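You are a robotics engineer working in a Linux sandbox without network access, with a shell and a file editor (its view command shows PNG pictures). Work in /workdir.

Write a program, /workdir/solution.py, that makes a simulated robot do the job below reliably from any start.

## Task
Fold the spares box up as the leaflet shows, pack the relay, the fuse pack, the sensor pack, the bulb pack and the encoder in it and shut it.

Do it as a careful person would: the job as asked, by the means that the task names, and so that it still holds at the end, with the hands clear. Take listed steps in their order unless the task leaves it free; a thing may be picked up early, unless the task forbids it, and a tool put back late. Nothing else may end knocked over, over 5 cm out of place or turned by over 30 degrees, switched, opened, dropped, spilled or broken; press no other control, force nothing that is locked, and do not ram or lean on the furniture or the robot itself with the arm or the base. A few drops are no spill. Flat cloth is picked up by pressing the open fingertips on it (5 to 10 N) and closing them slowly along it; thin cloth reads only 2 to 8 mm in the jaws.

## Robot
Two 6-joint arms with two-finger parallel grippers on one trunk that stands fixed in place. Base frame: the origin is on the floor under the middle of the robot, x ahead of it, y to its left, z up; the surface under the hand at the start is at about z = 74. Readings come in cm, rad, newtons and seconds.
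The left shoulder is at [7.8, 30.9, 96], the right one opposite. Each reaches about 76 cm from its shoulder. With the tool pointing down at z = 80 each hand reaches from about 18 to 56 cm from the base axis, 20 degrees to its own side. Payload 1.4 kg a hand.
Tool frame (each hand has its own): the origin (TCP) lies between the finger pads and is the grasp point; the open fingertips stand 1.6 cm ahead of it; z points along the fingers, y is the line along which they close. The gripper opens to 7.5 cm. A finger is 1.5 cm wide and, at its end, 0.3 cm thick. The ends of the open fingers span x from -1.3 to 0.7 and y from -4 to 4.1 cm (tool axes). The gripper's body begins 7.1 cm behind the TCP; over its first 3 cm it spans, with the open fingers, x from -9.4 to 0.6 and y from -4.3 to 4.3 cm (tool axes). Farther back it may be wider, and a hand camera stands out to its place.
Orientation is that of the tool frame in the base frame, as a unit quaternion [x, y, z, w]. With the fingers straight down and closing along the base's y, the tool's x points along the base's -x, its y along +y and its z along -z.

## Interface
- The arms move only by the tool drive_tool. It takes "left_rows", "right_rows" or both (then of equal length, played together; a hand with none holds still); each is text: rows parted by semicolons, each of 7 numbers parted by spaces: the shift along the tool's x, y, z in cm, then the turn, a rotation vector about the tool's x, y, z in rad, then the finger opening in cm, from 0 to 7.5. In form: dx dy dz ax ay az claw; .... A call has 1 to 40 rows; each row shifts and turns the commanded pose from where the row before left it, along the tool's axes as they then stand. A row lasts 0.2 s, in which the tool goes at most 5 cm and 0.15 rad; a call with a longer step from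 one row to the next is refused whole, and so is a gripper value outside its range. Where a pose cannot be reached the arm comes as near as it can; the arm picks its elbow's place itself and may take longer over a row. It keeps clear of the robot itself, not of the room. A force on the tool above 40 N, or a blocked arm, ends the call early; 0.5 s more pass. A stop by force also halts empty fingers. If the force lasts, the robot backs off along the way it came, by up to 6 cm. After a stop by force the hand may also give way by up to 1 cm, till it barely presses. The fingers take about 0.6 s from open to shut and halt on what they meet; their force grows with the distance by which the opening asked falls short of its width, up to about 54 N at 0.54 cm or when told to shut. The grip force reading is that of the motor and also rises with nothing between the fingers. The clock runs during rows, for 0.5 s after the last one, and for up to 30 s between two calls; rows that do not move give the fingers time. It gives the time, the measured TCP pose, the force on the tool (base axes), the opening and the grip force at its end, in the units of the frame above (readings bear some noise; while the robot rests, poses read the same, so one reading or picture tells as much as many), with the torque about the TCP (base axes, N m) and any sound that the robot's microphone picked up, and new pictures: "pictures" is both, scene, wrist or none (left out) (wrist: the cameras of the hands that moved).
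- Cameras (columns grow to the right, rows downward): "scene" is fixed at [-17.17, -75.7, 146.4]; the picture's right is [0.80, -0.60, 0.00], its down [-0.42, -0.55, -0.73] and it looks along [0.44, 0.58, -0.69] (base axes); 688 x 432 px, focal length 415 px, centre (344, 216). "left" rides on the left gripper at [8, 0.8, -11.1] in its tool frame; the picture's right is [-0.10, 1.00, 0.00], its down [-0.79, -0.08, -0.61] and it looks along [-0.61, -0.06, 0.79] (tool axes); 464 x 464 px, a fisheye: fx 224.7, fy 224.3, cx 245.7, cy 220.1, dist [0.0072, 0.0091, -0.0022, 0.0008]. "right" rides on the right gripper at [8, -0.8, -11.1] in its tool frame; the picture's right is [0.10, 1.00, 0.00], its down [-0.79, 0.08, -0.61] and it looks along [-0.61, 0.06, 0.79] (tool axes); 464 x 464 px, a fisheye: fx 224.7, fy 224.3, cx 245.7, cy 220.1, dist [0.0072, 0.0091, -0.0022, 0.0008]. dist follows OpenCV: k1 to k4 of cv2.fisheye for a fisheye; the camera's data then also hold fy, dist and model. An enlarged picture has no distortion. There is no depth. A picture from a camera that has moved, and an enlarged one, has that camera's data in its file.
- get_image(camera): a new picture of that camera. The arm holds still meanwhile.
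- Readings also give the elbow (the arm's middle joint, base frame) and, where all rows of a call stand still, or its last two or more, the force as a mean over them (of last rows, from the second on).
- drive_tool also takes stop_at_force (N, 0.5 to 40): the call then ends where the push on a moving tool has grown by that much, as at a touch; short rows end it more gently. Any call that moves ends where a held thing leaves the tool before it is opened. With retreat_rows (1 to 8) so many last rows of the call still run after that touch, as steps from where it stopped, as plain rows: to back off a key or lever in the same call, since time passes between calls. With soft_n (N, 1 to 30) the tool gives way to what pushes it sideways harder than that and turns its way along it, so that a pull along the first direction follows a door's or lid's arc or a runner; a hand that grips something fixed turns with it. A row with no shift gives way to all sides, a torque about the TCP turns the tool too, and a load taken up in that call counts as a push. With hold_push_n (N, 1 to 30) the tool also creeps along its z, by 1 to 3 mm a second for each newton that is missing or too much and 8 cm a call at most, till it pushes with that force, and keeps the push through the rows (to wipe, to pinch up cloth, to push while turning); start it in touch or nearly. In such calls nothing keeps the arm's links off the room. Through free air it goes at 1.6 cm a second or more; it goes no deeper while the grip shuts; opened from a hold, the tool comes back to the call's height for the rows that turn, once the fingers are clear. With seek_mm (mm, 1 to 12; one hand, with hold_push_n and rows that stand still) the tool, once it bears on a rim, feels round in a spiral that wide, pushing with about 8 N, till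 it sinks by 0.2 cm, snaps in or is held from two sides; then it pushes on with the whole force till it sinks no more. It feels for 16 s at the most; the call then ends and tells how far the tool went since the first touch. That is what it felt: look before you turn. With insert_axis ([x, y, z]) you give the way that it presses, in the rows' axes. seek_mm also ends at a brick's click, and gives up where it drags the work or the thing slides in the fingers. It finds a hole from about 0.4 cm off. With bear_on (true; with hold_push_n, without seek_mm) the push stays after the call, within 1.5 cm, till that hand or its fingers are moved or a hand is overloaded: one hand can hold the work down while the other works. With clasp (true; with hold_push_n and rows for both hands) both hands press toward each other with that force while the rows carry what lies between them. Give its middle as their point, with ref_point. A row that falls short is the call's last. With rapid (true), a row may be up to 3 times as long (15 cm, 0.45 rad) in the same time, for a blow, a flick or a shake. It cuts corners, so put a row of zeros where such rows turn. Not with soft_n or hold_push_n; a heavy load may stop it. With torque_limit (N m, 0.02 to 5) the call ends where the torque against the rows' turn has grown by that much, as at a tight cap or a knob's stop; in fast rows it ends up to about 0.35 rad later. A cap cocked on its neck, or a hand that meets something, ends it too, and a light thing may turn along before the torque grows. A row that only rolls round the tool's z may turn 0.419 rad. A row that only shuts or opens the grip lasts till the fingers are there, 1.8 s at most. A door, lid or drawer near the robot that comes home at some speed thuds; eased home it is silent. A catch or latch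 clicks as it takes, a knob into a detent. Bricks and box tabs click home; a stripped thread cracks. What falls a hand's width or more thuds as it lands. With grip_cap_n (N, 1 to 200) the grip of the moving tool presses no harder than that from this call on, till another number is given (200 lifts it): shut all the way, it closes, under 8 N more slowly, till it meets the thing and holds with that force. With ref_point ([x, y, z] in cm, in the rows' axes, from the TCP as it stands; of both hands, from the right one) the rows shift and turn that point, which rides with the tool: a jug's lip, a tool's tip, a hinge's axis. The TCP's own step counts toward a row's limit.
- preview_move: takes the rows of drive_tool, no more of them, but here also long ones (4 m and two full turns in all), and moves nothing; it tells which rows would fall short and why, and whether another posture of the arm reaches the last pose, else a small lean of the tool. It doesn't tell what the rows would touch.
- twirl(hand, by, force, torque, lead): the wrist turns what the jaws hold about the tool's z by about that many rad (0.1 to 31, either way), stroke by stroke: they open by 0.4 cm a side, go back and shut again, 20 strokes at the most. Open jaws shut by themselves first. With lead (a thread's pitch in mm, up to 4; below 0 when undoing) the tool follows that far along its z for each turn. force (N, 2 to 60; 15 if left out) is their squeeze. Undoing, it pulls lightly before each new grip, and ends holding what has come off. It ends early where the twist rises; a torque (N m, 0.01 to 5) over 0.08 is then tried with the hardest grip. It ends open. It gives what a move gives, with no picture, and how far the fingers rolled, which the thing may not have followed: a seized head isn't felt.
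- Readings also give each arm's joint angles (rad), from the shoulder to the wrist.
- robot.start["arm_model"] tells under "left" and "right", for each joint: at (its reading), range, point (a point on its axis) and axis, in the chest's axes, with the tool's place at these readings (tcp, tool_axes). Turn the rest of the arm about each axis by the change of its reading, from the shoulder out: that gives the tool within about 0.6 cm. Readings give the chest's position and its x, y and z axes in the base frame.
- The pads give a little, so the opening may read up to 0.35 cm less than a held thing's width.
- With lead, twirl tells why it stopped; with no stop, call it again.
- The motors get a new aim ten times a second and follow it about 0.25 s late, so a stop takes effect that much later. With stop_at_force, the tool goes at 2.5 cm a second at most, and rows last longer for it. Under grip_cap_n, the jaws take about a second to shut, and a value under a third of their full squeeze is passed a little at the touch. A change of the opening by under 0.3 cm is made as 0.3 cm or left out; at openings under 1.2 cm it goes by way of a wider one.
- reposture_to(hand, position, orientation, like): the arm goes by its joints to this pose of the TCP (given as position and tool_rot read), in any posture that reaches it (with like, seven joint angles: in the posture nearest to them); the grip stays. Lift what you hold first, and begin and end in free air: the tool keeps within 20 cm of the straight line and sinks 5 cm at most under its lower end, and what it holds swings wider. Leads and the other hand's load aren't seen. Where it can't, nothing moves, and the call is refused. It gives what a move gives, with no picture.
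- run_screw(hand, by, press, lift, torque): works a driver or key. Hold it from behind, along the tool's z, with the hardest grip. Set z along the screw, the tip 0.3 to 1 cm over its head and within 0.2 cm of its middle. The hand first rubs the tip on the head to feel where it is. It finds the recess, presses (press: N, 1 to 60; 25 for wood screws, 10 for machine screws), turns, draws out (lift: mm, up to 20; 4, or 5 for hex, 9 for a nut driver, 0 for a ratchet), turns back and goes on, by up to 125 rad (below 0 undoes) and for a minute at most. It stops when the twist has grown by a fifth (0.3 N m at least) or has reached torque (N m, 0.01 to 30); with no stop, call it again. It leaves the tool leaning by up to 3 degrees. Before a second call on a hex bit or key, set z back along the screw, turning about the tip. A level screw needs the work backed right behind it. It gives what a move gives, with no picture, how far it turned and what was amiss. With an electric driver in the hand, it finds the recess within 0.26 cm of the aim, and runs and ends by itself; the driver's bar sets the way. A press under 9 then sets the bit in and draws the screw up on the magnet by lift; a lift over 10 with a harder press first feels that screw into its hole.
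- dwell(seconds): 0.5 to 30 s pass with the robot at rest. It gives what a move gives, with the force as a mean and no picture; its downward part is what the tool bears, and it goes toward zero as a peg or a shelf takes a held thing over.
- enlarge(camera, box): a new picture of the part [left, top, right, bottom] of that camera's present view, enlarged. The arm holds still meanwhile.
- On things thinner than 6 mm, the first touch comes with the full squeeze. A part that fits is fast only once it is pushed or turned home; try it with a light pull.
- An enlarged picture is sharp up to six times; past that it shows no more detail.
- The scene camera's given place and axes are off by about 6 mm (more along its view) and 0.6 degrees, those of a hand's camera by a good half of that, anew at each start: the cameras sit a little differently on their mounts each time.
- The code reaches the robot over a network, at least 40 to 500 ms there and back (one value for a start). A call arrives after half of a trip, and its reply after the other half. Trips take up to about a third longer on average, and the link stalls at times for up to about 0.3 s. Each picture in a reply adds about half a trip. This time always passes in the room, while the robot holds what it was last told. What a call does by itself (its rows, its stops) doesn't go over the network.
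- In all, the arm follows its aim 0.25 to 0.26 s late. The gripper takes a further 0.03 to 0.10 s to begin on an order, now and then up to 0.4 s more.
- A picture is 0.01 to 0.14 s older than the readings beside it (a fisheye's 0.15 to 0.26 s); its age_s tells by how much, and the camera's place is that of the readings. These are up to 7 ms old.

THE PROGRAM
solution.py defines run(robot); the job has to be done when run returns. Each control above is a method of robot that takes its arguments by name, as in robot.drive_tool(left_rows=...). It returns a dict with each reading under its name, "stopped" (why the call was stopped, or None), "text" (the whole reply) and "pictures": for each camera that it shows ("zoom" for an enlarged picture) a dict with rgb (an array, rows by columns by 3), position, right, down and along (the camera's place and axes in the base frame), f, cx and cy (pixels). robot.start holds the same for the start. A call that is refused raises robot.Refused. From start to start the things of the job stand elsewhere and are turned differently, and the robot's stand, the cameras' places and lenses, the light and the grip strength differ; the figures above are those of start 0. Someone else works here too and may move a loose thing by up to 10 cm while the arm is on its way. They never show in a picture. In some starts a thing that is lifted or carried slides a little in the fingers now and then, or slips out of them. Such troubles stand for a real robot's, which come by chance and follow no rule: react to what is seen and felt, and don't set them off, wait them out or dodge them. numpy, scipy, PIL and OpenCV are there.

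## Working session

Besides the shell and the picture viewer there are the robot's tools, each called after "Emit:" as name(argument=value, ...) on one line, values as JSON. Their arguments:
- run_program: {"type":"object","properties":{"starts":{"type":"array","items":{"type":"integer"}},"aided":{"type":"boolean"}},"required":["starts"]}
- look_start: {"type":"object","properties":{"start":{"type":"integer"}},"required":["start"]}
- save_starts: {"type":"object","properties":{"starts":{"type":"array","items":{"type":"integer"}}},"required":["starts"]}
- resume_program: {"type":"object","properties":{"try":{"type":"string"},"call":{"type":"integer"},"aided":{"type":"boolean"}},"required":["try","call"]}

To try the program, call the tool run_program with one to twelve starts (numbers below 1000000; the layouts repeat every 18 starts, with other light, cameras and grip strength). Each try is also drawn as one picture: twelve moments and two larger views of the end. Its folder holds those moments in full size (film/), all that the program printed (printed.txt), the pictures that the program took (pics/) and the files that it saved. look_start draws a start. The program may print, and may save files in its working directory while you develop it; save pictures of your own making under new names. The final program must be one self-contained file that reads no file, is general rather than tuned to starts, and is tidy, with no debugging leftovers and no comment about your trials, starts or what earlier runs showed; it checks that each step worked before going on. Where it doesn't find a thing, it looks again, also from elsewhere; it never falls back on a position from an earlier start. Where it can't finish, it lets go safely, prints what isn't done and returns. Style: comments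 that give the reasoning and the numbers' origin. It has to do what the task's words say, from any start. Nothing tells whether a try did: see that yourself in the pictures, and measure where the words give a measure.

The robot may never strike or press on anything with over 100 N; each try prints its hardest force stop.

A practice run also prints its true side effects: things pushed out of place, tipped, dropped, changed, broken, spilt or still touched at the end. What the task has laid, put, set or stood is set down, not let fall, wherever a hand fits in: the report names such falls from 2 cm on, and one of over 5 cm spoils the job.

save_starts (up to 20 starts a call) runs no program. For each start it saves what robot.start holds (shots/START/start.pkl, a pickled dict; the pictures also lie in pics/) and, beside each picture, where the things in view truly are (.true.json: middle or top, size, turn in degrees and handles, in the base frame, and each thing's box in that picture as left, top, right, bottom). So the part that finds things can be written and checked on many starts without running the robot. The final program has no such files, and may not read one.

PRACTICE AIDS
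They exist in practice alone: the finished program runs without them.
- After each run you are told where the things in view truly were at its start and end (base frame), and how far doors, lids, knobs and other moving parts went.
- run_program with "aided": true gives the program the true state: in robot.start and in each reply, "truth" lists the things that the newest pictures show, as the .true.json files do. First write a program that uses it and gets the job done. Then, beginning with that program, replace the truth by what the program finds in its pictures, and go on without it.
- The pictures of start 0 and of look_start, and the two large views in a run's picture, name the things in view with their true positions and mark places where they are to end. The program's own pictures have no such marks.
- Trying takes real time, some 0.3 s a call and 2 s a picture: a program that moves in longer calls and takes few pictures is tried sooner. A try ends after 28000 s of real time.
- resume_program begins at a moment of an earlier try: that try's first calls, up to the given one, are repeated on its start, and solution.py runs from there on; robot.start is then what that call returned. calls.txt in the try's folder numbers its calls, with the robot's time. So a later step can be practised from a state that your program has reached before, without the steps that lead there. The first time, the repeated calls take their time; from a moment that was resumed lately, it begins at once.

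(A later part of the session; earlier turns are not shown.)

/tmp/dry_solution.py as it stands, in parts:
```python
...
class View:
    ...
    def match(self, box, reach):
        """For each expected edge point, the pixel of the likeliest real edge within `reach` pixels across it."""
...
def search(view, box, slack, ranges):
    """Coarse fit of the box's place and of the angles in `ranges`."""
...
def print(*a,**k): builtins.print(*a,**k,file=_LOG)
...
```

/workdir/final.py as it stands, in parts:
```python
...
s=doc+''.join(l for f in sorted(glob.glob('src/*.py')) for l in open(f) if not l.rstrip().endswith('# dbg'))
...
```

```bash
cd /workdir; cat > /tmp/st.py <<'E'
import glob,re
for f in sorted(glob.glob('/workdir/runs/05[0347]_*/log.txt')+glob.glob('/workdir/runs/04[789]_*/log.txt')):
    t=open(f).read()
    if '===== shutting' not in t: continue
    sh=t.split('===== shutting')[1]
    T=[l for l in sh.split('\n') if l.startswith('  T[')]
    if not T: continue
    L=[l for l in sh.split('  T[')[0].split('\n') if l.startswith('  look')][-1]
    g=lambda l,n:(re.search(r' '+n+r'=(\S+)',l) or [0,'-'])[1]
    key=re.findall(r"\('Shut', (.*?)\) \('Press', (.*)\) cost",sh)
    print(f.split('/')[3],'up lid',g(T[0],'lid'),'back',g(T[0],'back'),re.search(r'\((.*?)\)',T[0])[1],'|',' '.join(n+'='+g(L,n) for n in ('back','Rbe','Lbe','Rside','Lside','Rwing','Lwing')),key[:1] and key[0][0],re.findall(r'holder at (.*)',sh)[:1],'n',len(key))
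E
python3 /tmp/st.py; for r in 053_start15 054_start34; do sed -n '/===== shutting/,$p' runs/$r/log.txt | head -22 | cut -c1-330; done
```

```text
049_start0 up lid 10 back - 35.1, -24.3, 74.1, 177.0, 0 | back=16/18? Rbe=86/87? Lbe=84/85? Rside=91/90? Lside=90/89 Rwing=87/88 Lwing=90/88? 2.5, -26, 'right', -1, 15 ['[ 0.46 -7.83  4.73]'] n 3
049_start10 up lid 10 back - 39.9, -7.3, 74.1, 173.0, 0 | back=19/20? Rbe=80/82? Lbe=81/82? Rside=91/90 Lside=90/89 Rwing=87/88 Lwing=91/90? 2.5, -42, 'right', -1, 0 ['[-2.21 -7.86  4.22]'] n 1
049_start2 up lid 11 back - 43.2, 0.6, 74.1, -151.0, 0 | back=20/18? Rbe=78/81? Lbe=81/82? Rside=90/89 Lside=94/90 Rwing=86/86 Lwing=91/90? 2.5, -42, 'right', -1, 30 ['[-2.35 -8.08  4.65]'] n 1
049_start4 up lid 9 back - 36.4, -23.5, 74.1, -170.0, 0 | back=16/17? Rbe=82/85? Lbe=87/82? Rside=91/89 Lside=92/90? Rwing=87/88 Lwing=91/89? -2.5, -34, 'right', -1, 30 ['[ 3.12 -8.23  4.43]'] n 2
049_start7 up lid 9 back - 36.2, -16.6, 74.1, -174.0, 0 | back=19/19? Rbe=86/88? Lbe=84/84? Rside=90/90 Lside=92/89 Rwing=89/88 Lwing=93/90? -2.5, -42, 'right', -1, 30 ['[ 2.92 -8.05  4.64]'] n 1
049_start8 up lid 9 back - 40.7, -8.5, 74.1, -174.0, 0 | back=15/17? Rbe=86/87? Lbe=87/88? Rside=91/90 Lside=93/90 Rwing=86/86 Lwing=89/87? 2.5, -42, 'right', -1, 15 ['[ 0.25 -7.97  4.33]'] n 2
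049_start9 up lid 61 back - 39.1, -4.1, 74.1, -179.0, 0 | back=19/12? Rbe=78/80? Lbe=82/83? Rside=90/89 Lside=91/90 Rwing=86/87? Lwing=93/90? 2.5, -42, 'right', -1, 0 ['[-2.19 -7.88  4.39]'] n 2
050_start1 up lid 10 back - 37.0, -11.0, 74.1, -174.0, 0 | back=17/18? Rbe=88/89? Lbe=93/93? Rside=91/90 Lside=92/90 Rwing=88/87 Lwing=91/89? 2.5, -42, 'right', -1, 15 ['[ 0.22 -8.01  4.45]'] n 1
050_start12 up lid 9 back - 40.6, -2.1, 74.1, -146.0, 0 | back=16/18? Rbe=93/87? Lbe=90/90? Rside=90/90 Lside=92/90 Rwing=86/87 Lwing=90/88? 2.5, -34, 'right', -1, 30 ['[-0.11 -7.97  4.69]'] n 1
050_start16 up lid 10 back - 39.0, -9.7, 74.1, -174.0, 0 | back=17/19? Rbe=91/90? Lbe=90/83? Rside=92/90 Lside=93/90 Rwing=91/91 Lwing=89/87? 2.5, -42, 'right', -1, 15 ['[ 0.35 -8.07  4.29]'] n 1
050_start17 up lid 10 back - 38.1, -13.0, 74.1, -179.0, 0 | back=18/19? Rbe=89/90? Lbe=87/88? Rside=91/90? Lside=92/90 Rwing=89/89 Lwing=88/86? 0, -42, 'right', -1, 15 ['[-2.09 -8.06  4.32]'] n 1
050_start23 up lid 10 back - 36.7, -11.4, 74.1, 178.0, 0 | back=18/19? Rbe=97/90? Lbe=91/91? Rside=90/92 Lside=93/90 Rwing=84/86 Lwing=90/87? -2.5, -42, 'right', -1, 15 ['[ 2.92 -8.08  4.52]'] n 6
050_start27 up lid 10 back - 39.9, -7.3, 74.1, -166.0, 0 | back=18/20? Rbe=87/87? Lbe=89/88? Rside=90/90 Lside=93/91 Rwing=86/87 Lwing=92/90? 2.5, -42, 'right', -1, 15 ['[ 0.21 -8.    4.44]'] n 1
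050_start3 up lid 10 back - 36.3, -2.7, 74.1, -177.0, 0 | back=13/15? Rbe=95/82? Lbe=89/90? Rside=90/90 Lside=92/90? Rwing=89/89 Lwing=92/90? 2.5, -42, 'right', -1, 15 ['[-0.28 -7.81  4.78]'] n 1
050_start6 up lid 10 back - 40.7, -12.1, 74.1, 176.0, 0 | back=17/18? Rbe=97/91? Lbe=91/91? Rside=93/92? Lside=92/91 Rwing=90/90 Lwing=89/88? 0, -42, 'right', -1, 15 ['[-2.   -8.    4.63]'] n 1
053_start0 up lid 10 back - 40.1, -18.5, 74.1, 165.0, 0 | back=18/18? Rbe=94/87? Lbe=93/95? Rside=89/90 Lside=90/89 Rwing=86/87? Lwing=92/90? -2.5, -42, 'right', -1, 15 ['[ 2.8  -7.36  4.26]'] n 1
053_start10 up lid 10 back - 39.9, -7.1, 74.1, -179.0, 0 | back=19/19? Rbe=83/85? Lbe=88/88? Rside=89/89 Lside=92/91 Rwing=88/89 Lwing=91/89? 2.5, -42, 'right', -1, 15 ['[ 0.53 -8.05  4.11]'] n 2
053_start11 up lid 10 back - 38.5, -11.3, 74.1, -174.0, 0 | back=18/19? Rbe=84/86? Lbe=89/90? Rside=91/91 Lside=92/89 Rwing=87/87 Lwing=90/89? 2.5, -42, 'right', -1, 15 ['[ 0.28 -7.87  4.54]'] n 1
053_start13 up lid 9 back - 40.0, -8.5, 74.1, -171.0, 0 | back=18/19? Rbe=93/90 Lbe=88/89? Rside=90/89 Lside=91/89 Rwing=91/90 Lwing=92/90? 2.5, -42, 'right', -1, 15 ['[ 0.43 -8.55  4.02]'] n 1
053_start14 up lid 10 back - 40.5, -18.9, 74.1, 174.0, 0 | back=18/18? Rbe=89/90? Lbe=94/95? Rside=91/89 Lside=92/89 Rwing=87/86 Lwing=90/88? 2.5, -42, 'right', -1, 15 ['[ 0.35 -8.01  4.51]'] n 1
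053_start15 up lid 57 back - 41.3, -7.0, 74.1, -161.0, 0 | back=17/18? Rbe=89/78? Lbe=91/80? Rside=89/89 Lside=92/89? Rwing=87/88 Lwing=91/90? -2.5, -42, 'right', -1, 30 ['[ 2.85 -7.96  5.08]'] n 4
053_start2 up lid 10 back - 45.5, -4.6, 74.1, -159.0, 0 | back=19/19? Rbe=88/90? Lbe=86/87? Rside=90/89 Lside=92/89 Rwing=89/88 Lwing=92/91? 2.5, -42, 'right', -1, 30 ['[-2.15 -8.15  4.61]'] n 1
053_start23 up lid 10 back - 39.3, -7.4, 74.1, -168.0, 0 | back=20/20? Rbe=96/90? Lbe=91/92? Rside=90/89 Lside=91/89 Rwing=89/88 Lwing=88/87? 2.5, -42, 'right', -1, 15 ['[ 0.1  -8.06  4.41]'] n 1
053_start7 up lid 9 back - 36.8, -18.0, 74.1, 179.0, 0 | back=19/19? Rbe=90/91? Lbe=89/90? Rside=90/89 Lside=91/89 Rwing=89/90 Lwing=91/89? -2.5, -42, 'right', -1, 30 ['[ 0.32 -7.95  4.51]'] n 1
053_start8 up lid 10 back - 40.2, -12.6, 74.1, 167.0, 0 | back=17/18? Rbe=87/88? Lbe=89/89? Rside=90/89 Lside=93/90 Rwing=84/85 Lwing=89/88? 2.5, -42, 'right', -1, 0 ['[-2.02 -8.09  4.32]'] n 1
053_start9 up lid 10 back - 43.5, -4.1, 74.1, 168.0, 0 | back=17/18? Rbe=85/86? Lbe=90/90? Rside=90/89 Lside=93/90 Rwing=83/84 Lwing=92/89? 2.5, -42, 'right', -1, 15 ['[ 0.33 -7.96  4.37]'] n 2
054_start19 up lid 10 back - 36.7, -21.7, 74.1, -178.0, 0 | back=19/19? Rbe=95/93? Lbe=90/91? Rside=89/89 Lside=93/90 Rwing=87/88 Lwing=91/90? -2.5, -42, 'right', -1, 30 ['[ 3.06 -8.24  4.32]'] n 1
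054_start21 up lid 10 back - 35.7, -7.9, 74.1, -176.0, 0 | back=18/19? Rbe=83/86? Lbe=82/83? Rside=90/89 Lside=91/89 Rwing=90/89 Lwing=91/90? 0, -42, 'right', -1, 15 ['[-2.35 -8.04  4.56]'] n 1
054_start22 up lid 10 back - 36.9, -13.6, 74.1, -177.0, 0 | back=18/19? Rbe=85/86? Lbe=90/91? Rside=90/89 Lside=90/89 Rwing=91/89 Lwing=92/90? 2.5, -42, 'right', -1, 15 ['[ 0.5  -8.03  4.34]'] n 1
054_start25 up lid 10 back - 36.9, -12.9, 74.1, 178.0, 0 | back=19/20? Rbe=88/89? Lbe=92/93? Rside=90/89 Lside=93/90 Rwing=87/87 Lwing=92/90? 0, -42, 'right', -1, 15 ['[-2.16 -7.73  4.44]'] n 1
054_start28 up lid 10 back - 41.5, -9.1, 74.1, -179.0, 0 | back=19/20? Rbe=85/86? Lbe=87/88? Rside=89/89 Lside=92/89 Rwing=88/88 Lwing=90/88? 0, -42, 'right', -1, 15 ['[-2.26 -7.94  4.22]'] n 1
054_start30 up lid 10 back - 40.3, -8.1, 74.1, 177.0, 0 | back=19/19? Rbe=88/90? Lbe=90/91? Rside=90/90 Lside=92/89 Rwing=86/86 Lwing=89/87? 2.5, -42, 'right', -1, 15 ['[ 0.31 -7.84  4.35]'] n 1
054_start34 up lid 41 back - 39.1, -12.4, 74.1, -174.0, 0 | back=17/18? Rbe=85/86? Lbe=89/78? Rside=90/91 Lside=91/89? Rwing=92/89 Lwing=92/90? -2.5, -42, 'right', -1, 30 ['[ 2.66 -7.8   4.58]'] n 1
054_start35 up lid 9 back - 43.1, -6.0, 74.1, 172.0, 0 | back=21/22? Rbe=87/88? Lbe=87/88? Rside=91/91? Lside=92/90 Rwing=87/88 Lwing=89/88? 0, -42, 'right', -1, 30 ['[-2.15 -7.86  4.3 ]'] n 1
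054_start41 up lid 10 back - 39.3, -12.8, 74.1, 174.0, 0 | back=17/18? Rbe=98/93? Lbe=92/93? Rside=91/90 Lside=93/91 Rwing=87/87 Lwing=89/87? 2.5, -42, 'right', -1, 15 ['[ 0.53 -7.95  4.36]'] n 3
054_start45 up lid 19 back - 40.4, 1.2, 74.1, -144.0, 0 | back=18/19? Rbe=85/79? Lbe=87/87? Rside=88/89 Lside=91/89 Rwing=87/87 Lwing=90/88? 2.5, -42, 'right', -1, 30 ['[ 0.17 -8.05  4.59]'] n 1
057_start20 up lid 10 back - 42.4, -9.1, 74.1, -179.0, 0 | back=15/17? Rbe=86/87? Lbe=86/86? Rside=89/89? Lside=91/89 Rwing=88/88 Lwing=88/86? 2.5, -42, 'right', -1, 15 ['[-2.19 -7.82  4.8 ]'] n 1
057_start26 up lid 10 back - 36.4, -8.6, 74.1, -177.0, 0 | back=18/19? Rbe=96/91? Lbe=88/88? Rside=89/89 Lside=90/89 Rwing=87/88 Lwing=88/87? 0, -42, 'right', -1, 15 ['[-2.31 -7.88  4.33]'] n 1
057_start29 up lid 9 back - 39.9, -7.2, 74.1, -167.0, 0 | back=19/19? Rbe=88/90? Lbe=88/88? Rside=89/89 Lside=91/89 Rwing=87/87 Lwing=89/88? 0, -42, 'right', -1, 30 ['[-2.22 -8.07  4.41]'] n 1
057_start36 up lid 10 back - 35.5, -21.1, 74.1, 179.0, 0 | back=18/19? Rbe=92/93? Lbe=92/92? Rside=88/89 Lside=91/90 Rwing=89/89 Lwing=91/87? -2.5, -42, 'right', -1, 30 ['[ 2.78 -7.95  4.42]'] n 1
057_start42 up lid 10 back - 36.0, -11.1, 74.1, -172.0, 0 | back=20/21? Rbe=95/91? Lbe=87/88? Rside=90/89 Lside=91/89 Rwing=90/88 Lwing=90/88? 2.5, -42, 'right', -1, 15 ['[ 0.17 -8.04  4.24]'] n 1
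057_start51 up lid 13 back - 36.0, -17.4, 74.1, -174.0, 0 | back=18/17? Rbe=88/89? Lbe=88/88? Rside=90/89 Lside=93/89? Rwing=93/90 Lwing=94/91? -2.5, -42, 'right', -1, 30 ['[ 2.82 -8.02  4.68]'] n 1
057_start59 up lid 10 back - 38.0, -7.5, 74.1, -167.0, 0 | back=18/20? Rbe=100/93? Lbe=90/90? Rside=89/89 Lside=90/89 Rwing=88/88 Lwing=89/88? 2.5, -42, 'right', -1, 15 ['[ 0.08 -7.93  4.48]'] n 1
057_start63 up lid 10 back - 40.5, -6.8, 74.1, -166.0, 0 | back=18/19? Rbe=84/86? Lbe=88/88? Rside=89/89 Lside=91/89 Rwing=88/88 Lwing=91/90? 2.5, -42, 'right', -1, 15 ['[ 0.44 -7.97  4.4 ]'] n 1
===== shutting the lid
('Shut', -2.5, -42, 'right', -1, 30) ('Press', (2.5, -7.82, 4.85), 'left', 30, 0, -90) cost 5.2
  look[794 1772s] l ok d [-0.22 -0.09 -0.05] 0.1 at [40.9 -8.4] -163 true (41.3, -7.0, 74.1, -161.0, 0) front=87/90 top=88/79 inner=90/100 back=16/18? lid=0/-1 flap=85/85 Rside=89/89 Rfe=89/90 Rbe=89/78? Rwing=88/88 Lside=91/89? Lfe=88/90 Lbe=91/80? Lwing=91/90? cpu0.4
     holder at [ 2.85 -7.96  5.08]
  look[799 1778s] r ok d [ 0.02 -0.13  0.03] -0.1 at [40.9 -8.3] -163 true (41.3, -7.0, 74.1, -161.0, 0) front=86/91 top=88/79 inner=90/100 back=17/18? lid=0/-1 flap=85/85 Rside=89/89 Rfe=89/91 Rbe=89/78? Rwing=87/88 Lside=92/89? Lfe=88/91 Lbe=91/80? Lwing=91/90? cpu0.5
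     up: in [-6.07 -0.39 20.09] out [-0.58 -0.37 14.99] tilt -43.0 op 7.49 g0 F [ 6 -1  1]
   [804] taken
  T[804 1787s]  (41.3, -7.0, 74.1, -161.0, 0) flap=85 top=79 inner=100 front=91 Rfe=91 lid=57 Lwing=90 Rside=89 Rwing=88
    goal 20 at 20 lag -0.7 off [ 0.43 -0.5  -0.76] fw -0.9 op 7.5 g0
    goal 38 at 30 lag 1.3 off [-0.64  1.27  0.52] fw 0.7 op 7.5 g0
    goal 48 at 48 lag -0.7 off [ 0.32 -0.99 -0.05] fw -0.1 op 7.5 g0
   [808] right hand out of reach, approached as far as the arm can: row 1 (row 1: the arm would meet the other arm; short by 0.6 cm and 0.052 rad)
   FAILED the right hand was stopped at the back
   [809] left hand out of reach, approached as far as the arm can: row 1 (row 1: the arm would meet the other arm; short by 1.5 cm and 0.052 rad)
   [811] left hand out of reach, approached as far as the arm can: row 1 (row 1: the arm would meet the other arm; short by 1.3 cm and 0.052 rad)
  look[816 1804s] l ok d [-0.81  0.14  0.02] 4.4 at [41.7 -8.2] -159 true (41.9, -6.6, 74.1, -156.0, 0) front=83/90 top=88/80 inner=90/99 back=36/18? lid=32/59? flap=86/86 Rside=88/89 Rfe=89/90 Rbe=89/92 Rwing=90/88 Lside=91/89 Lfe=88/91? Lbe=90/80? Lwing=92/90? cpu3.2
('Shut', 2.5, -34, 'right', -1, 30) ('Press', (-2.5, -7.82, 4.85), 'left', 15, -16, -45) cost 5.5
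  look[820 1815s] l ok d [-0.24 -0.01 -0.  ] -0.2 at [41.9 -8.1] -159 true (41.9, -6.6, 74.1, -156.0, 0) front=84/90 top=88/80 inner=90/99 back=36/18? lid=33/29 flap=86/86 Rside=88/89? Rfe=89/90? Rbe=89/92? Rwing=89/88 Lside=91/89 Lfe=88/91? Lbe=91/80? Lwing=92/90? cpu0.4
     holder at [-2.42 -7.72  5.06]
  look[825 1821s] r ok d [ 0.26 -0.31 -0.02] 0.9 at [41.6 -7.9] -158 true (41.9, -6.6, 74.1, -156.0, 0) front=86/91 top=88/80 inner=90/99 back=37/18? lid=31/29? flap=86/86 Rside=89/89? Rfe=89/90? Rbe=89/92? Rwing=89/88 Lside=92/89 Lfe=88/91? Lbe=91/80? Lwing=92/90? cpu0.5
     up: in [-11.93  -0.22  17.21] out [-5.77 -0.34 12.96] tilt -34.1 op 7.49 g0 F [4 0 1]
   [832] taken
===== shutting the lid
('Shut', -2.5, -42, 'right', -1, 30) ('Press', (2.5, -7.82, 4.85), 'left', 30, -32, -45) cost 5.1
  look[651 1380s] l ok d [ 0.12  0.02 -0.04] 0.2 at [ 39.6 -12.3] -174 true (39.1, -12.3, 74.1, -174.0, 0) front=89/89 top=89/84 inner=90/95 back=17/18? lid=0/-1 flap=81/80 Rside=91/91 Rfe=89/90 Rbe=85/86? Rwing=93/89 Lside=91/89? Lfe=87/90 Lbe=89/78? Lwing=92/90? cpu0.4
     holder at [ 2.66 -7.8   4.58]
  look[656 1386s] r ok d [-0.29  0.11  0.01] -0.4 at [ 39.9 -12.4] -174 true (39.1, -12.3, 74.1, -174.0, 0) front=89/90 top=89/84 inner=90/95 back=17/18? lid=0/-1 flap=80/80 Rside=90/91 Rfe=89/90 Rbe=85/86? Rwing=92/89 Lside=91/89? Lfe=87/91 Lbe=89/78? Lwing=92/90? cpu0.4
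     up: in [-6.11 -0.17 20.91] out [-0.63 -0.06 15.78] tilt -43.6 op 7.51 g0 F [ 5 -2  0]
   [661] taken
  T[661 1395s]  (39.1, -12.4, 74.1, -174.0, 0) flap=80 top=84 front=90 inner=95 lid=41 Lwing=90 Rside=91 Rwing=89 Lside=89
    goal 20 at 20 lag -0.6 off [ 0.21 -0.46 -0.51] fw -0.7 op 7.5 g0
    goal 38 at 38 lag -0.3 off [ 0.18 -0.34  0.04] fw -1.0 op 7.5 g0
    goal 51 at 51 lag -0.2 off [ 0.02 -0.15 -0.19] fw -1.3 op 7.5 g0
  look[668 1405s] r ok d [ 0.18 -0.25 -0.05] 0.4 at [ 39.7 -12.2] -174 true (39.1, -12.4, 74.1, -173.0, 0) front=89/89 top=89/84 inner=90/95 back=91/90? lid=51/51 flap=81/80 Rside=90/91? Rfe=89/90 Rbe=90/86? Rwing=92/89 Lside=91/89 Lfe=87/91? Lbe=90/78? Lwing=92/90 cpu0.8
    goal 60 at 60 lag -0.3 off [ 0.08 -0.07 -0.31] fw -0.4 op 7.5 g0
    goal 69 at 69 lag -0.4 off [ 0.24  0.04 -0.39] fw -0.8 op 7.5 g0
  look[671 1409s] r ok d [ 0.25 -0.03  0.02] -0.3 at [ 39.5 -12.2] -174 true (39.1, -12.4, 74.1, -173.0, 0) front=90/89 top=89/84 inner=90/95 back=91/90? lid=70/70 flap=81/80 Rside=90/91? Rfe=89/90 Rbe=90/86? Rwing=92/89 Lside=91/89 Lfe=87/91? Lbe=90/78? Lwing=92/90 cpu1.0
  look[674 1412s] r ok d [-0.84  0.14 -0.  ] 0.0 at [ 40.3 -12.2] -174 true (39.1, -12.4, 74.1, -173.0, 0) front=90/89 top=89/84 inner=90/95 back=91/90? lid=69/69 flap=82/80 Rside=91/91? Rfe=89/90 Rbe=90/86? Rwing=92/89 Lside=91/89 Lfe=87/91? Lbe=90/78? Lwing=92/90 cpu1.0
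     tilted: in [-17.3    0.21   6.74] out [-10.21   0.2    9.2 ] tilt 19.2 op 7.51 g0 F [-2 -2  2]
   [678] taken
  T[678 1416s]  (39.2, -12.4, 74.1, -173.0, 0) flap=80 top=84 inner=95 front=89 lid=69 Lwing=90 Rfe=90 Lside=89 Rwing=89
     pushed 4.0: in [-15.34   0.27   7.09] out [-9.95  0.3   8.93] tilt 18.7 op 5.70 g0 F [2 4 0]
   [680] taken
  T[680 1418s]  (39.2, -12.4, 74.1, -173.0, 0) flap=95 top=84 lid=73 inner=95 front=89 Lwing=90 Lside=89 Rfe=90 Rwing=89
```

```bash
cd /workdir; cat > /tmp/st2.py <<'E'
import glob,re
rows=[]
for f in sorted(glob.glob('/workdir/runs/05[03478]_*/log.txt')+glob.glob('/workdir/runs/049_*/log.txt')):
    t=open(f).read()
    if '===== raising the front' not in t or '===== turning' not in t: continue
    e=t.split('===== turning')[1].split('===== raising the front')[0]
    out=[]
    for part in re.split(r"\n(?=\('Poke')",e)[1:]:
        name=re.match(r"\('Poke', '([a-z ]+)'",part)[1];ab=name.replace('right ','R').replace('left ','L').replace('front ear','fe').replace('back ear','be')
        m=re.findall(r'goal (\d+) at (\d+) lag (\S+)',part);L=[l for l in part.split('\n') if l.startswith('  look')]
        k=[i for i,l in enumerate(part.split('\n')) if 'goal' in l]
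        after=[l for l in part.split('\n')[k[-1]:] if l.startswith('  look')] if k else []
        v=re.search(' '+ab+r'=(\S+)',after[0]) if after else None
        if 'be' in ab: out.append('%s %s(%s,%s)'%(ab,v and v[1],m[-1][1] if m else '',m[-1][2] if m else ''))
    last=[l for l in t.split('===== raising the lid')[0].split('\n') if l.startswith('  look')][-1]
    print(f.split('/')[3][:3],f.split('/')[3][9:],'  '.join(out),'| later',*re.findall(r' ([RL]be=\S+)',last))
E
python3 /tmp/st2.py; ls runs/059_start104/pics | awk -F_ '$1>560 && $1<800' | tr '\n' ' '; cat runs/059_start104/printed.txt
```

```text
049 0 Lbe 85/85(141,-0.3)  Rbe 91/88(141,-0.4) | later Rbe=86/86 Lbe=83/84
049 1 Rbe 88/85(141,-0.1)  Lbe 91/86(141,-0.2) | later Rbe=83/84? Lbe=86/85
049 10 Lbe 81/83(141,-0.1)  Rbe 80/81(141,-0.2) | later Rbe=79/80 Lbe=79/81
049 11 Lbe 90/85(141,-0.1)  Rbe 89/87(141,-0.2) | later Rbe=86/86 Lbe=86/84
049 12 Rbe 89/85(141,-0.3)  Lbe 90/90(141,-0.6) | later Rbe=87/85 Lbe=90/89
049 2 Rbe 79/81(141,-0.0)  Lbe 79/79(141,0.1) | later Rbe=77/80 Lbe=77/78
049 4 Rbe 89/85(141,-0.1)  Lbe 88/88(141,-0.8) | later Rbe=83/84 Lbe=87/87
049 5 Lbe 90/89(141,-0.9)  Rbe 88/85(141,-0.5) | later Rbe=83/84 Lbe=86/88
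049 6 Lbe 84/86(141,-0.3)  Rbe 94/88(141,-0.4) | later Rbe=93/87 Lbe=88/84
049 7 Lbe 85/84(141,-0.4)  Rbe 90/88(141,-0.4) | later Rbe=86/88 Lbe=83/84
049 8 Rbe 92/88(141,-0.8)  Lbe 88/88(141,-0.7) | later Rbe=85/87 Lbe=84/87
049 9 Lbe 81/83(141,0.0)  Rbe 79/80(141,-0.0) | later Rbe=78/79 Lbe=81/82
050 1 Rbe 93/90(147,0.1)  Lbe 98/94(150,-0.5) | later Rbe=86/89 Lbe=91/93
050 12 Lbe 90/91(150,-0.6)  Rbe 93/88(150,-0.2) | later Rbe=92/87 Lbe=87/90
050 13 Lbe 85/86(150,0.0)  Rbe 95/91(150,-0.3) | later Rbe=94/91 Lbe=86/86
050 14 Rbe 93/92(150,-0.4)  Lbe 96/96(150,-0.8) | later Rbe=95/91? Lbe=94/27
050 15 Lbe 91/92(150,-0.5)  Rbe 89/90(150,-0.4) | later Rbe=87/89? Lbe=90/91?
050 16 Rbe 88/91(150,-0.8)  Lbe 91/92(150,-0.5) | later Rbe=89/90 Lbe=89/91
050 17 Lbe 86/88(150,-0.1)  Rbe 92/92(150,-0.2) | later Rbe=89/90 Lbe=85/86
050 23 Lbe 91/92(150,-0.2)  Rbe 96/91(150,-0.1) | later Rbe=97/90 Lbe=90/91
050 27 Lbe 89/90(150,-0.4)  Rbe 88/89(150,-0.3) | later Rbe=88/87 Lbe=87/88
050 3 Lbe 91/91(150,-0.8)  Rbe 98/92(150,-0.4) | later Rbe=95/92 Lbe=88/90
050 6 Lbe 90/92(150,-0.2)  Rbe 98/92(150,-0.3) | later Rbe=97/91 Lbe=91/91
053 0 Lbe 95/96(150,-0.8)  Rbe 93/89(150,-0.1) | later Rbe=93/88 Lbe=94/95
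053 10 Lbe 88/89(150,-0.2)  Rbe 84/85(147,0.0) | later Rbe=83/84 Lbe=89/88
053 11 Lbe 95/91(150,-0.3)  Rbe 90/88(147,0.2) | later Rbe=85/87 Lbe=88/90
053 13 Lbe 89/90(150,-0.5)  Rbe 91/91(150,-0.4) | later Rbe=88/90 Lbe=87/89
053 14 Lbe 97/97(150,-0.7)  Rbe 91/91(150,-0.1) | later Rbe=89/90 Lbe=94/95
053 15 Lbe 91/92(150,-0.6)  Rbe 90/92(150,-0.6) | later Rbe=88/90 Lbe=89/91
053 2 Rbe 90/91(150,-0.5)  Lbe 87/87(150,-0.5) | later Rbe=87/90 Lbe=85/86
053 23 Lbe 95/93(150,-0.4)  Rbe 95/91(150,-0.2) | later Rbe=95/90 Lbe=91/92
053 7 Lbe 90/90(150,-0.2)  Rbe 92/92(150,-0.2) | later Rbe=88/91 Lbe=88/90
053 8 Rbe 93/90(150,-0.2)  Lbe 91/91(150,-0.6) | later Rbe=87/88 Lbe=88/89
053 9 Lbe 90/92(150,-0.6)  Rbe 86/87(150,-0.1) | later Rbe=84/86 Lbe=89/90
054 19 Rbe 98/94(150,-0.6)  Lbe 94/92(150,-0.3) | later Rbe=94/93 Lbe=90/91
054 21 Lbe 83/84(147,0.1)  Rbe 86/86(150,-0.2) | later Rbe=82/85 Lbe=81/82
054 22 Lbe 92/93(150,-0.6)  Rbe 87/87(150,-0.2) | later Rbe=84/86 Lbe=90/91
054 24 Lbe 88/90(150,-0.2)  Rbe 95/95(150,-0.6) | later Rbe=94/91 Lbe=89/88
054 25 Lbe 92/94(150,-0.3)  Rbe 90/90(150,-0.1) | later Rbe=88/89 Lbe=91/93
054 28 Lbe 89/89(150,-0.0)  Rbe 88/88(150,-0.3) | later Rbe=85/86 Lbe=84/85
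054 30 Rbe 95/91(150,-0.2)  Lbe 92/92(150,-0.7) | later Rbe=88/90 Lbe=89/91
054 34 Rbe 88/88(150,-0.3)  Lbe 89/90(150,-0.2) | later Rbe=86/87 Lbe=87/89
054 35 Lbe 89/89(150,-0.1)  Rbe 86/89(150,-0.3) | later Rbe=86/87 Lbe=86/88
054 41 Lbe 92/94(150,-0.5)  Rbe 98/94(150,-0.5) | later Rbe=98/93 Lbe=91/93
054 45 Lbe 87/88(150,-0.2)  Rbe 87/87(150,-0.2) | later Rbe=84/86 Lbe=85/87
057 20 Rbe 88/89(150,-0.2)  Lbe 87/88(150,-0.1) | later Rbe=87/88 Lbe=84/86
057 26 Lbe 89/90(150,-0.2)  Rbe 95/92(150,-0.3) | later Rbe=96/91 Lbe=87/89
057 29 Lbe 88/89(150,-0.3)  Rbe 89/91(150,-0.4) | later Rbe=88/89 Lbe=86/88
057 31 Lbe 90/92(150,-0.4)  Rbe 95/93(150,-0.5) | later Rbe=93/86 Lbe=92/91
057 32 Lbe 97/97(150,-0.9)  Rbe 91/92(150,-0.3) | later Rbe=89/91 Lbe=95/96
057 36 Lbe 92/94(150,-0.6)  Rbe 99/94(150,-0.6) | later Rbe=91/93 Lbe=91/92
057 40 Rbe 89/90(150,0.1)  Lbe 96/96(150,-0.9) | later Rbe=85/80 Lbe=96/95?
057 42 Lbe 86/88(150,0.0)  Rbe 95/93(150,-0.5) | later Rbe=94/91 Lbe=86/87
057 48 Lbe 88/90(150,-0.2)  Rbe 93/89(150,-0.1) | later Rbe=92/83 Lbe=90/89
057 51 Lbe 90/90(150,-0.7)  Rbe 90/91(150,-0.2) | later Rbe=88/89 Lbe=89/82
057 59 Lbe 91/92(150,-0.6)  Rbe 98/95(150,-0.3) | later Rbe=99/93 Lbe=89/90
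057 63 Lbe 87/89(150,-0.4)  Rbe 87/88(150,-0.3) | later Rbe=84/86 Lbe=86/88
058 13 Lbe 88/89(150,-0.1)  Rbe 92/92(150,-0.5) | later Rbe=92/90 Lbe=87/77
058 15 Lbe 88/89(150,-0.6)  Rbe 90/91(150,-0.4) | later Rbe=90/90 Lbe=90/88
058 24 Lbe 88/89(150,-0.2)  Rbe 99/93(150,-0.3) | later Rbe=99/92 Lbe=90/88
058 31 Lbe 89/90(150,-0.7)  Rbe 95/92(150,-0.2) | later Rbe=90/90 Lbe=90/89
058 32 Lbe 98/98(150,-1.0)  Rbe 91/93(150,-0.5) | later Rbe=91/92 Lbe=96/97
058 40 Rbe 89/90(150,0.0)  Lbe 95/95(150,-0.8) | later Rbe=87/88 Lbe=94/94
058 48 Lbe 90/91(150,-0.2)  Rbe 95/92(150,-0.3) | later Rbe=95/91 Lbe=92/90
058 63 Lbe 89/88(150,-0.3)  Rbe 86/86(150,-0.2) | later Rbe=85/85 Lbe=87/87
563_left.json 563_left.png 566_right.json 566_right.png 579_right.json 579_right.png 581_right.json 581_right.png 592_right.json 592_right.png 594_right.json 594_right.png 605_right.json 605_right.png 614_right.json 614_right.png 617_right.json 617_right.png 626_right.json 626_right.png 628_right.json 628_right.png 639_right.json 639_right.png 652_right.json 652_right.png 662_right.json 662_right.png 664_right.json 664_right.png 673_right.json 673_right.png 675_right.json 675_right.png 686_right.json 686_right.png 697_right.json 697_right.png 707_right.json 707_right.png 713_right.json 713_right.png 715_right.json 715_right.png 726_right.json 726_right.png 728_right.json 728_right.png 739_right.json 739_right.png 749_right.json 749_right.png 751_right.json 751_right.png 753_right.json 753_right.png 755_right.json 755_right.png 757_right.json 757_right.png 766_right.json 766_right.png 770_left.json 770_left.png 776_right.json 776_right.png 792_left.json 792_left.png 794_left.json 794_left.png Trying again, since the box or an item has been moved.
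Trying again, since the left wing does not stay up.
Trying again, since the lid does not stay shut.
Trying again, since the lid does not go down.
Trying again, since the lid does not go down.
Trying again, since the lid does not go down.
Trying again, since the lid does not go down.
Not done: shutting the lid; the lid does not go down.
```

```bash
cd /workdir; for r in 053_start15 054_start34 054_start45 050_start3 050_start16; do echo "#### $r"; sed -n '/===== raising the lid/,/===== shutting/p' runs/$r/log.txt | python3 -c "
import sys,re
for l in sys.stdin:
    l=l.rstrip()
    if l.startswith('  look'): print('   ',l[2:16],*re.findall(r' ([RL]be=\S+|back=\S+)',l),re.search(r'true (\(.*?\))',l)[1])
    elif re.match(r'carry|draw|rake|=====|   FAILED|   put off|\(.Raise',l): print(l[:150].replace('np.int64','').replace('np.float64',''))
"; done
```

```text
#### 053_start15
===== raising the lid
draw ('Hold', 'right side', 'right', 3, 1, 0, 0.0, 2.2, (4), 0) [39.5 -7.5] -166
    look[623 1455s Rbe=88/90 Lbe=90/91? (47.1, -3.1, 74.2, 149.0, 0)
    look[633 1469s Rbe=88/90 Lbe=90/91 (39.6, -6.3, 74.1, -163.0, 0)
('Raise', 'right wing', -2, 'right', 1, 0) ('Hold', 'left side', 'left', -4, 1, -24, 16.0, 2.9, (4), 0) cost 2.9
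    look[637 1478s Rbe=89/90 Lbe=90/91? (39.6, -6.3, 74.1, -163.0, 0)
    look[643 1487s Rbe=89/90? Lbe=90/91 (40.0, -6.3, 74.7, -163.0, 3)
    look[659 1523s back=20/20 Rbe=88/90 Lbe=91/91 (39.8, -6.1, 74.1, -163.0, 0)
===== packing the items
carry sensor pack ('Carry', 'right', 0, 15, 3) [ 52.3  -43.63] -> [33.91 -6.26]
    look[669 1545s back=20/20 Rbe=89/90 Lbe=90/91? (39.8, -6.1, 74.1, -163.0, 0)
   put off by [-1.73 -0.65] at [32.9 -4.6] -80 true (33.4, -4.3, 75.4, 104.0, 0, '')
   FAILED the sensor pack does not lie in the box
    look[681 1561s back=20/20? Rbe=89/90 Lbe=91/91? (39.8, -6.1, 74.1, -164.0, 0)
carry sensor pack ('Carry', 'right', 0, -15, 1.6) [33.36 -5.42] -> [45.   -9.79]
    look[693 1580s back=19/20 Rbe=90/91 Lbe=91/91 (39.7, -6.0, 74.1, -163.0, 0)
   put off by [-0.02  0.28] at [44.7 -9.9] 100 true (45.1, -8.1, 75.4, 106.0, 0, '')
carry fuse pack ('Carry', 'right', 0, 0, 3) [ 51.73 -53.79] -> [ 40.24 -11.58]
    look[710 1608s back=19/18 Rbe=90/91 Lbe=91/80 (40.3, -6.2, 74.1, -164.0, 0)
   put off by [-0.16  0.72] at [ 40.2 -12. ] 102 true (40.7, -10.2, 75.2, -74.0, 0, '')
carry encoder ('Carry', 'right', 0, 0, 3) [ 43.52 -57.29] -> [ 36.23 -13.71]
    look[726 1635s back=18/18 Rbe=90/91 Lbe=91/80 (40.5, -6.1, 74.1, -164.0, 0)
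   put off by [-0.43  0.47] at [ 36.  -14.1] 104 true (36.5, -12.6, 75.5, -64.0, 0, '')
rake relay ('Rake', 'left', 20, -48, 0) [17.42 -9.51]
carry relay ('Carry', 'right', 0, 0, 3) [ 23.67 -17.75] -> [34.26 -4.94]
    look[752 1694s back=18/18 Rbe=90/78 Lbe=91/80? (41.2, -7.1, 74.1, -160.0, 0)
   put off by [ 0.3  -0.78] at [34.2 -6.7] -80 true (34.7, -5.8, 75.4, 108.0, 0, '')
carry bulb pack ('Carry', 'right', 1, -30, 3) [21.04  5.36] -> [ 28. -50.]
   put off by [ 0.41 -0.21] at [ 27.9 -49.6] 148 true (30.3, -48.7, 75.0, -29.0, 0, '')
carry bulb pack ('Carry', 'right', 0, 0, 3) [ 27.86 -49.56] -> [39.77 -5.3 ]
    look[782 1749s back=18/18? Rbe=89/78 Lbe=91/80 (41.3, -7.0, 74.1, -161.0, 0)
   put off by [ 0.52 -0.87] at [39.1 -6.1] -74 true (39.7, -4.9, 75.3, 109.0, 0, '')
===== shutting the lid
#### 054_start34
===== raising the lid
draw ('Hold', 'right side', 'right', 3, 1, 0, 0.0, 2.2, (4), 0) [ 39.5 -12.5] -173
    look[531 1180s Rbe=85/87 Lbe=87/89 (41.7, -10.0, 74.2, 144.0, 0)
    look[540 1192s Rbe=86/87 Lbe=88/89 (38.9, -12.6, 74.2, -173.0, 0)
('Raise', 'right wing', -2, 'right', 1, 0) ('Hold', 'left side', 'left', -4, 1, -36, 16.0, 2.9, (4), 0) cost 4.0
    look[543 1200s Rbe=86/87 Lbe=88/89? (38.9, -12.6, 74.2, -173.0, 0)
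    look[549 1208s Rbe=86/87 Lbe=88/89 (39.2, -12.5, 74.7, -173.0, 4)
    look[564 1242s back=19/20 Rbe=85/87 Lbe=89/88 (39.0, -12.2, 74.1, -174.0, 0)
===== packing the items
carry sensor pack ('Carry', 'right', 0, 47, 3) [ 68.14 -12.95] -> [ 34.28 -10.19]
    look[572 1259s back=19/20 Rbe=87/87 Lbe=89/88? (39.0, -12.2, 74.1, -174.0, 0)
   put off by [-0.91 -0.06] at [34.1 -9.3] -86 true (33.6, -9.7, 75.4, 96.0, 0, '')
carry fuse pack ('Carry', 'right', 0, 0, 3) [ 33.97 -55.92] -> [ 34.91 -16.72]
    look[590 1288s back=20/20 Rbe=87/87 Lbe=88/88 (39.0, -12.2, 74.1, -174.0, 0)
   put off by [-0.06 -0.48] at [ 34.4 -16.8] -84 true (34.1, -17.2, 75.2, 96.0, 0, '')
carry bulb pack ('Carry', 'right', 0, 30, 3) [33.87 21.63] -> [39.13 -8.92]
    look[608 1312s back=20/20? Rbe=85/86 Lbe=88/88 (38.9, -12.3, 74.1, -174.0, 0)
   put off by [ 0.14 -0.42] at [38.9 -9.1] -86 true (38.4, -9.6, 75.3, 96.0, 0, '')
carry encoder ('Carry', 'right', 0, 40, 3) [59.66  3.41] -> [44.19 -7.85]
    look[625 1339s back=20/19 Rbe=85/86? Lbe=88/88 (39.0, -12.2, 74.1, -174.0, 0)
   put off by [-0.11 -0.73] at [43.7 -7.9] -85 true (43.2, -8.6, 75.5, 150.0, 0, '')
carry relay ('Carry', 'right', 0, 30, 3) [43.02  9.64] -> [ 45.28 -16.75]
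    look[640 1362s back=18/19 Rbe=86/86 Lbe=89/88 (39.0, -12.2, 74.1, -174.0, 0)
   put off by [-0.02 -0.31] at [ 44.9 -16.9] -84 true (44.3, -17.0, 75.4, 95.0, 0, '')
===== shutting the lid
#### 054_start45
===== raising the lid
draw ('Hold', 'right side', 'left', -3, -1, 0, 0.0, 2.2, (4), 0) [39.5  0. ] -145
    look[463 1098s Rbe=84/86 Lbe=86/87? (40.0, 0.6, 74.2, 153.0, 0)
    look[472 1111s Rbe=84/86 Lbe=86/87? (39.9, 0.4, 74.2, -144.0, 0)
('Raise', 'right wing', 2, 'right', -1, 0) ('Hold', 'left side', 'left', -4, 1, 0, 16.0, 2.9, (4), 0) cost 1.8
    look[475 1118s Rbe=84/86? Lbe=86/87 (39.9, 0.4, 74.2, -144.0, 0)
    look[480 1125s Rbe=84/86? Lbe=86/87 (40.2, 0.8, 74.7, -144.0, 4)
    look[496 1160s back=19/20 Rbe=84/86 Lbe=86/87 (40.4, 1.2, 74.1, -145.0, 0)
===== packing the items
carry sensor pack ('Carry', 'left', 0, 0, 3) [51.79 15.95] -> [33.96  0.02]
    look[506 1182s back=20/20 Rbe=84/86 Lbe=86/87? (40.4, 1.2, 74.1, -145.0, 0)
   put off by [-0.07 -0.07] at [34.5 -0.3] 128 true (34.6, 0.6, 75.4, -55.0, 0, '')
carry fuse pack ('Carry', 'left', 0, 0, 3) [39.06 19.96] -> [38.24  2.96]
    look[523 1203s back=20/20? Rbe=84/86 Lbe=86/87 (40.4, 1.2, 74.1, -145.0, 0)
   put off by [ 0.24 -0.15] at [38.2  3.2] 124 true (38.3, 4.1, 75.2, 126.0, 0, '')
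carry bulb pack ('Carry', 'left', 0, 30, 3) [60.86 19.44] -> [46.53 -0.46]
    look[540 1229s back=20/20 Rbe=84/86 Lbe=86/87 (40.4, 1.2, 74.1, -145.0, 0)
   put off by [ 0.18 -0.05] at [46.4 -0.3] 126 true (46.5, 1.0, 75.3, 125.0, 0, '')
carry relay ('Carry', 'left', 0, 40, 3) [65.3   3.48] -> [41.73  6.53]
    look[556 1252s back=20/20 Rbe=84/86? Lbe=86/87 (40.4, 1.2, 74.1, -145.0, 0)
   put off by [-0.24 -0.05] at [42.   6.5] 124 true (43.1, 6.4, 75.4, -56.0, 0, '')
rake encoder ('Rake', 'left', 62, 0, 90) [75.8  11.76]
carry encoder ('Carry', 'left', 0, 47, 3) [67.73 12.18] -> [ 32. -28.]
   put off by [-0.43 -0.2 ] at [ 32.5 -28.2] 135 true (33.1, -27.4, 75.2, 176.0, 0, '')
carry encoder ('Carry', 'right', 0, 0, 3) [ 32.45 -28.16] -> [38.55 -6.33]
    look[600 1328s back=19/20 Rbe=84/86 Lbe=87/87 (40.4, 1.2, 74.1, -145.0, 0)
   put off by [-0.33  0.62] at [38.  -6.7] 124 true (38.6, -5.9, 75.5, 135.0, 0, '')
===== shutting the lid
#### 050_start3
===== raising the lid
('Raise', 'flap', -2, 'right', -1, 30) ('Hold', 'left side', 'left', -4, 1, -24, 16.0, 2.9, 0) cost 3.9
    look[518 1195s Rbe=95/92? Lbe=88/90? (35.8, -2.5, 74.2, -173.0, 0)
    look[524 1204s Rbe=95/92? Lbe=89/90 (36.2, -2.3, 74.2, -174.0, 0)
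    look[540 1243s back=18/19 Rbe=95/91 Lbe=89/90 (36.0, -2.0, 74.1, -175.0, 0)
===== packing the items
carry sensor pack ('Carry', 'left', 0, 0, 3) [48.61 22.38] -> [30.2   0.71]
    look[551 1265s back=18/19 Rbe=95/91 Lbe=89/90? (36.0, -2.0, 74.1, -175.0, 0)
   put off by [-0.43 -0.17] at [30.  -0.1] 96 true (31.1, -0.2, 75.4, -85.0, 0, '')
carry fuse pack ('Carry', 'left', 0, 0, 3) [40.62 25.33] -> [34.69  1.4 ]
    look[569 1296s back=18/19? Rbe=95/91 Lbe=89/90 (36.0, -2.0, 74.1, -175.0, 0)
   put off by [0.38 0.14] at [34.6  1.8] 96 true (35.5, 1.7, 75.2, -85.0, 0, '')
carry bulb pack ('Carry', 'left', 0, 0, 3) [30.18 27.69] -> [39.67  2.37]
    look[585 1320s back=18/19 Rbe=95/91? Lbe=89/90 (36.0, -2.0, 74.1, -175.0, 0)
   put off by [-0.55 -0.2 ] at [40.   1.8] 100 true (40.9, 1.4, 75.3, 97.0, 0, '')
carry encoder ('Carry', 'left', 0, 30, 3) [65.22 24.41] -> [40.62 -5.93]
   FAILED the encoder has been moved
    look[600 1343s back=18/19 Rbe=95/91 Lbe=90/90 (36.0, -2.0, 74.1, -175.0, 0)
carry encoder ('Carry', 'left', 0, 40, 3) [66.31 24.26] -> [35.02 -5.38]
    look[612 1366s back=18/19 Rbe=95/91 Lbe=90/90 (36.0, -2.0, 74.1, -175.0, 0)
   put off by [-0.3  -0.15] at [35.8 -7.1] 96 true (36.5, -6.5, 75.5, -72.0, 0, '')
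carry relay ('Carry', 'left', 0, 15, 3) [57.27 24.89] -> [30.62 -7.47]
    look[632 1400s back=18/19 Rbe=95/91 Lbe=90/90 (36.2, -2.1, 74.1, -175.0, 0)
   FAILED the relay has met something on its way down
    look[643 1416s back=18/14 Rbe=95/82 Lbe=89/90 (36.1, -2.1, 74.1, -175.0, 0)
carry relay ('Carry', 'right', 0, 0, 3) [33.73 -7.91] -> [30.63 -6.83]
    look[658 1442s back=15/15 Rbe=95/82 Lbe=89/90 (36.1, -2.2, 74.1, -175.0, 0)
   put off by [ 0.22 -0.56] at [30.3 -7.5] -82 true (31.0, -8.0, 75.4, 96.0, 0, '')
===== shutting the lid
#### 050_start16
===== raising the lid
draw ('Hold', 'right side', 'right', 3, 1, 0, 0.0, 2.2, 0) [ 39.5 -10. ] -173
    look[644 1460s Rbe=89/90 Lbe=90/91 (41.6, -8.2, 74.2, 145.0, 0)
    look[653 1473s Rbe=89/90 Lbe=91/91 (38.7, -10.4, 74.2, -173.0, 0)
('Raise', 'right wing', -2, 'right', 1, 0) ('Hold', 'left side', 'left', -4, 1, -24, 16.0, 2.9, 0) cost 3.6
    look[657 1481s Rbe=89/90 Lbe=91/91 (38.7, -10.4, 74.2, -173.0, 0)
    look[661 1488s Rbe=89/90 Lbe=90/91 (39.2, -10.4, 74.2, -172.0, 0)
    look[675 1521s back=18/19 Rbe=88/90 Lbe=91/91 (39.1, -10.6, 74.1, -172.0, 0)
===== packing the items
carry sensor pack ('Carry', 'right', 0, 47, 3) [ 68.3  -12.82] -> [34.44 -8.55]
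    look[684 1540s back=18/19 Rbe=90/90 Lbe=91/91 (38.7, -10.7, 74.1, -172.0, 0)
   put off by [-1.61 -0.15] at [33.6 -6.8] -88 true (33.1, -7.8, 75.4, 96.0, 0, '')
   FAILED the sensor pack does not lie in the box
    look[697 1557s back=18/19 Rbe=90/90 Lbe=90/91 (38.7, -10.7, 74.1, -172.0, 0)
carry sensor pack ('Carry', 'left', 0, 15, 3) [33.9  -7.54] -> [33.9  -8.59]
    look[709 1581s back=18/19 Rbe=90/90 Lbe=90/91? (38.6, -10.0, 74.1, -173.0, 0)
   put off by [1.37 0.38] at [33.7 -6.8] 106 true (33.1, -6.3, 75.4, 96.0, 0, '')
   FAILED the sensor pack does not lie in the box
    look[723 1602s back=18/19 Rbe=90/90 Lbe=90/91 (38.6, -9.7, 74.1, -174.0, 0)
carry sensor pack ('Carry', 'right', 0, -15, 1.6) [33.   -6.06] -> [ 44.52 -12.38]
    look[734 1615s back=18/19 Rbe=90/90 Lbe=90/91 (38.5, -9.6, 74.1, -174.0, 0)
   put off by [-0.1  -0.06] at [ 44.5 -12.3] 100 true (43.9, -12.5, 75.4, 97.0, 0, '')
carry fuse pack ('Carry', 'right', 0, 0, 3) [ 34.95 -54.81] -> [ 39.56 -13.27]
    look[752 1642s back=18/19 Rbe=90/90 Lbe=90/83 (38.8, -9.7, 74.1, -174.0, 0)
   put off by [-0.16  0.58] at [ 39.2 -13.6] 96 true (38.7, -13.7, 75.2, -84.0, 0, '')
carry bulb pack ('Carry', 'right', 0, 30, 3) [52.62  2.98] -> [34.   -6.51]
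    look[767 1667s back=18/19 Rbe=90/90 Lbe=90/83? (38.8, -9.7, 74.1, -174.0, 0)
   put off by [-0.47 -0.34] at [33.5 -5.9] -84 true (33.2, -6.9, 75.3, 95.0, 0, '')
carry encoder ('Carry', 'left', 0, 30, 3) [59.72  3.79] -> [38.78 -5.28]
    look[786 1697s back=17/19? Rbe=90/90 Lbe=90/83 (38.9, -9.7, 74.1, -174.0, 0)
   put off by [ 0.04 -0.1 ] at [39.4 -5.9] 95 true (38.7, -6.1, 75.5, 16.0, 0, '')
carry relay ('Carry', 'left', 0, 30, 3) [34.77 22.57] -> [44.27 -5.4 ]
    look[807 1729s back=17/19 Rbe=91/90? Lbe=90/83 (38.9, -9.7, 74.1, -174.0, 0)
   put off by [-3.87  0.1 ] at [44.5 -9.2] 100 true (43.5, -6.3, 75.4, 96.0, 0, '')
===== shutting the lid
```

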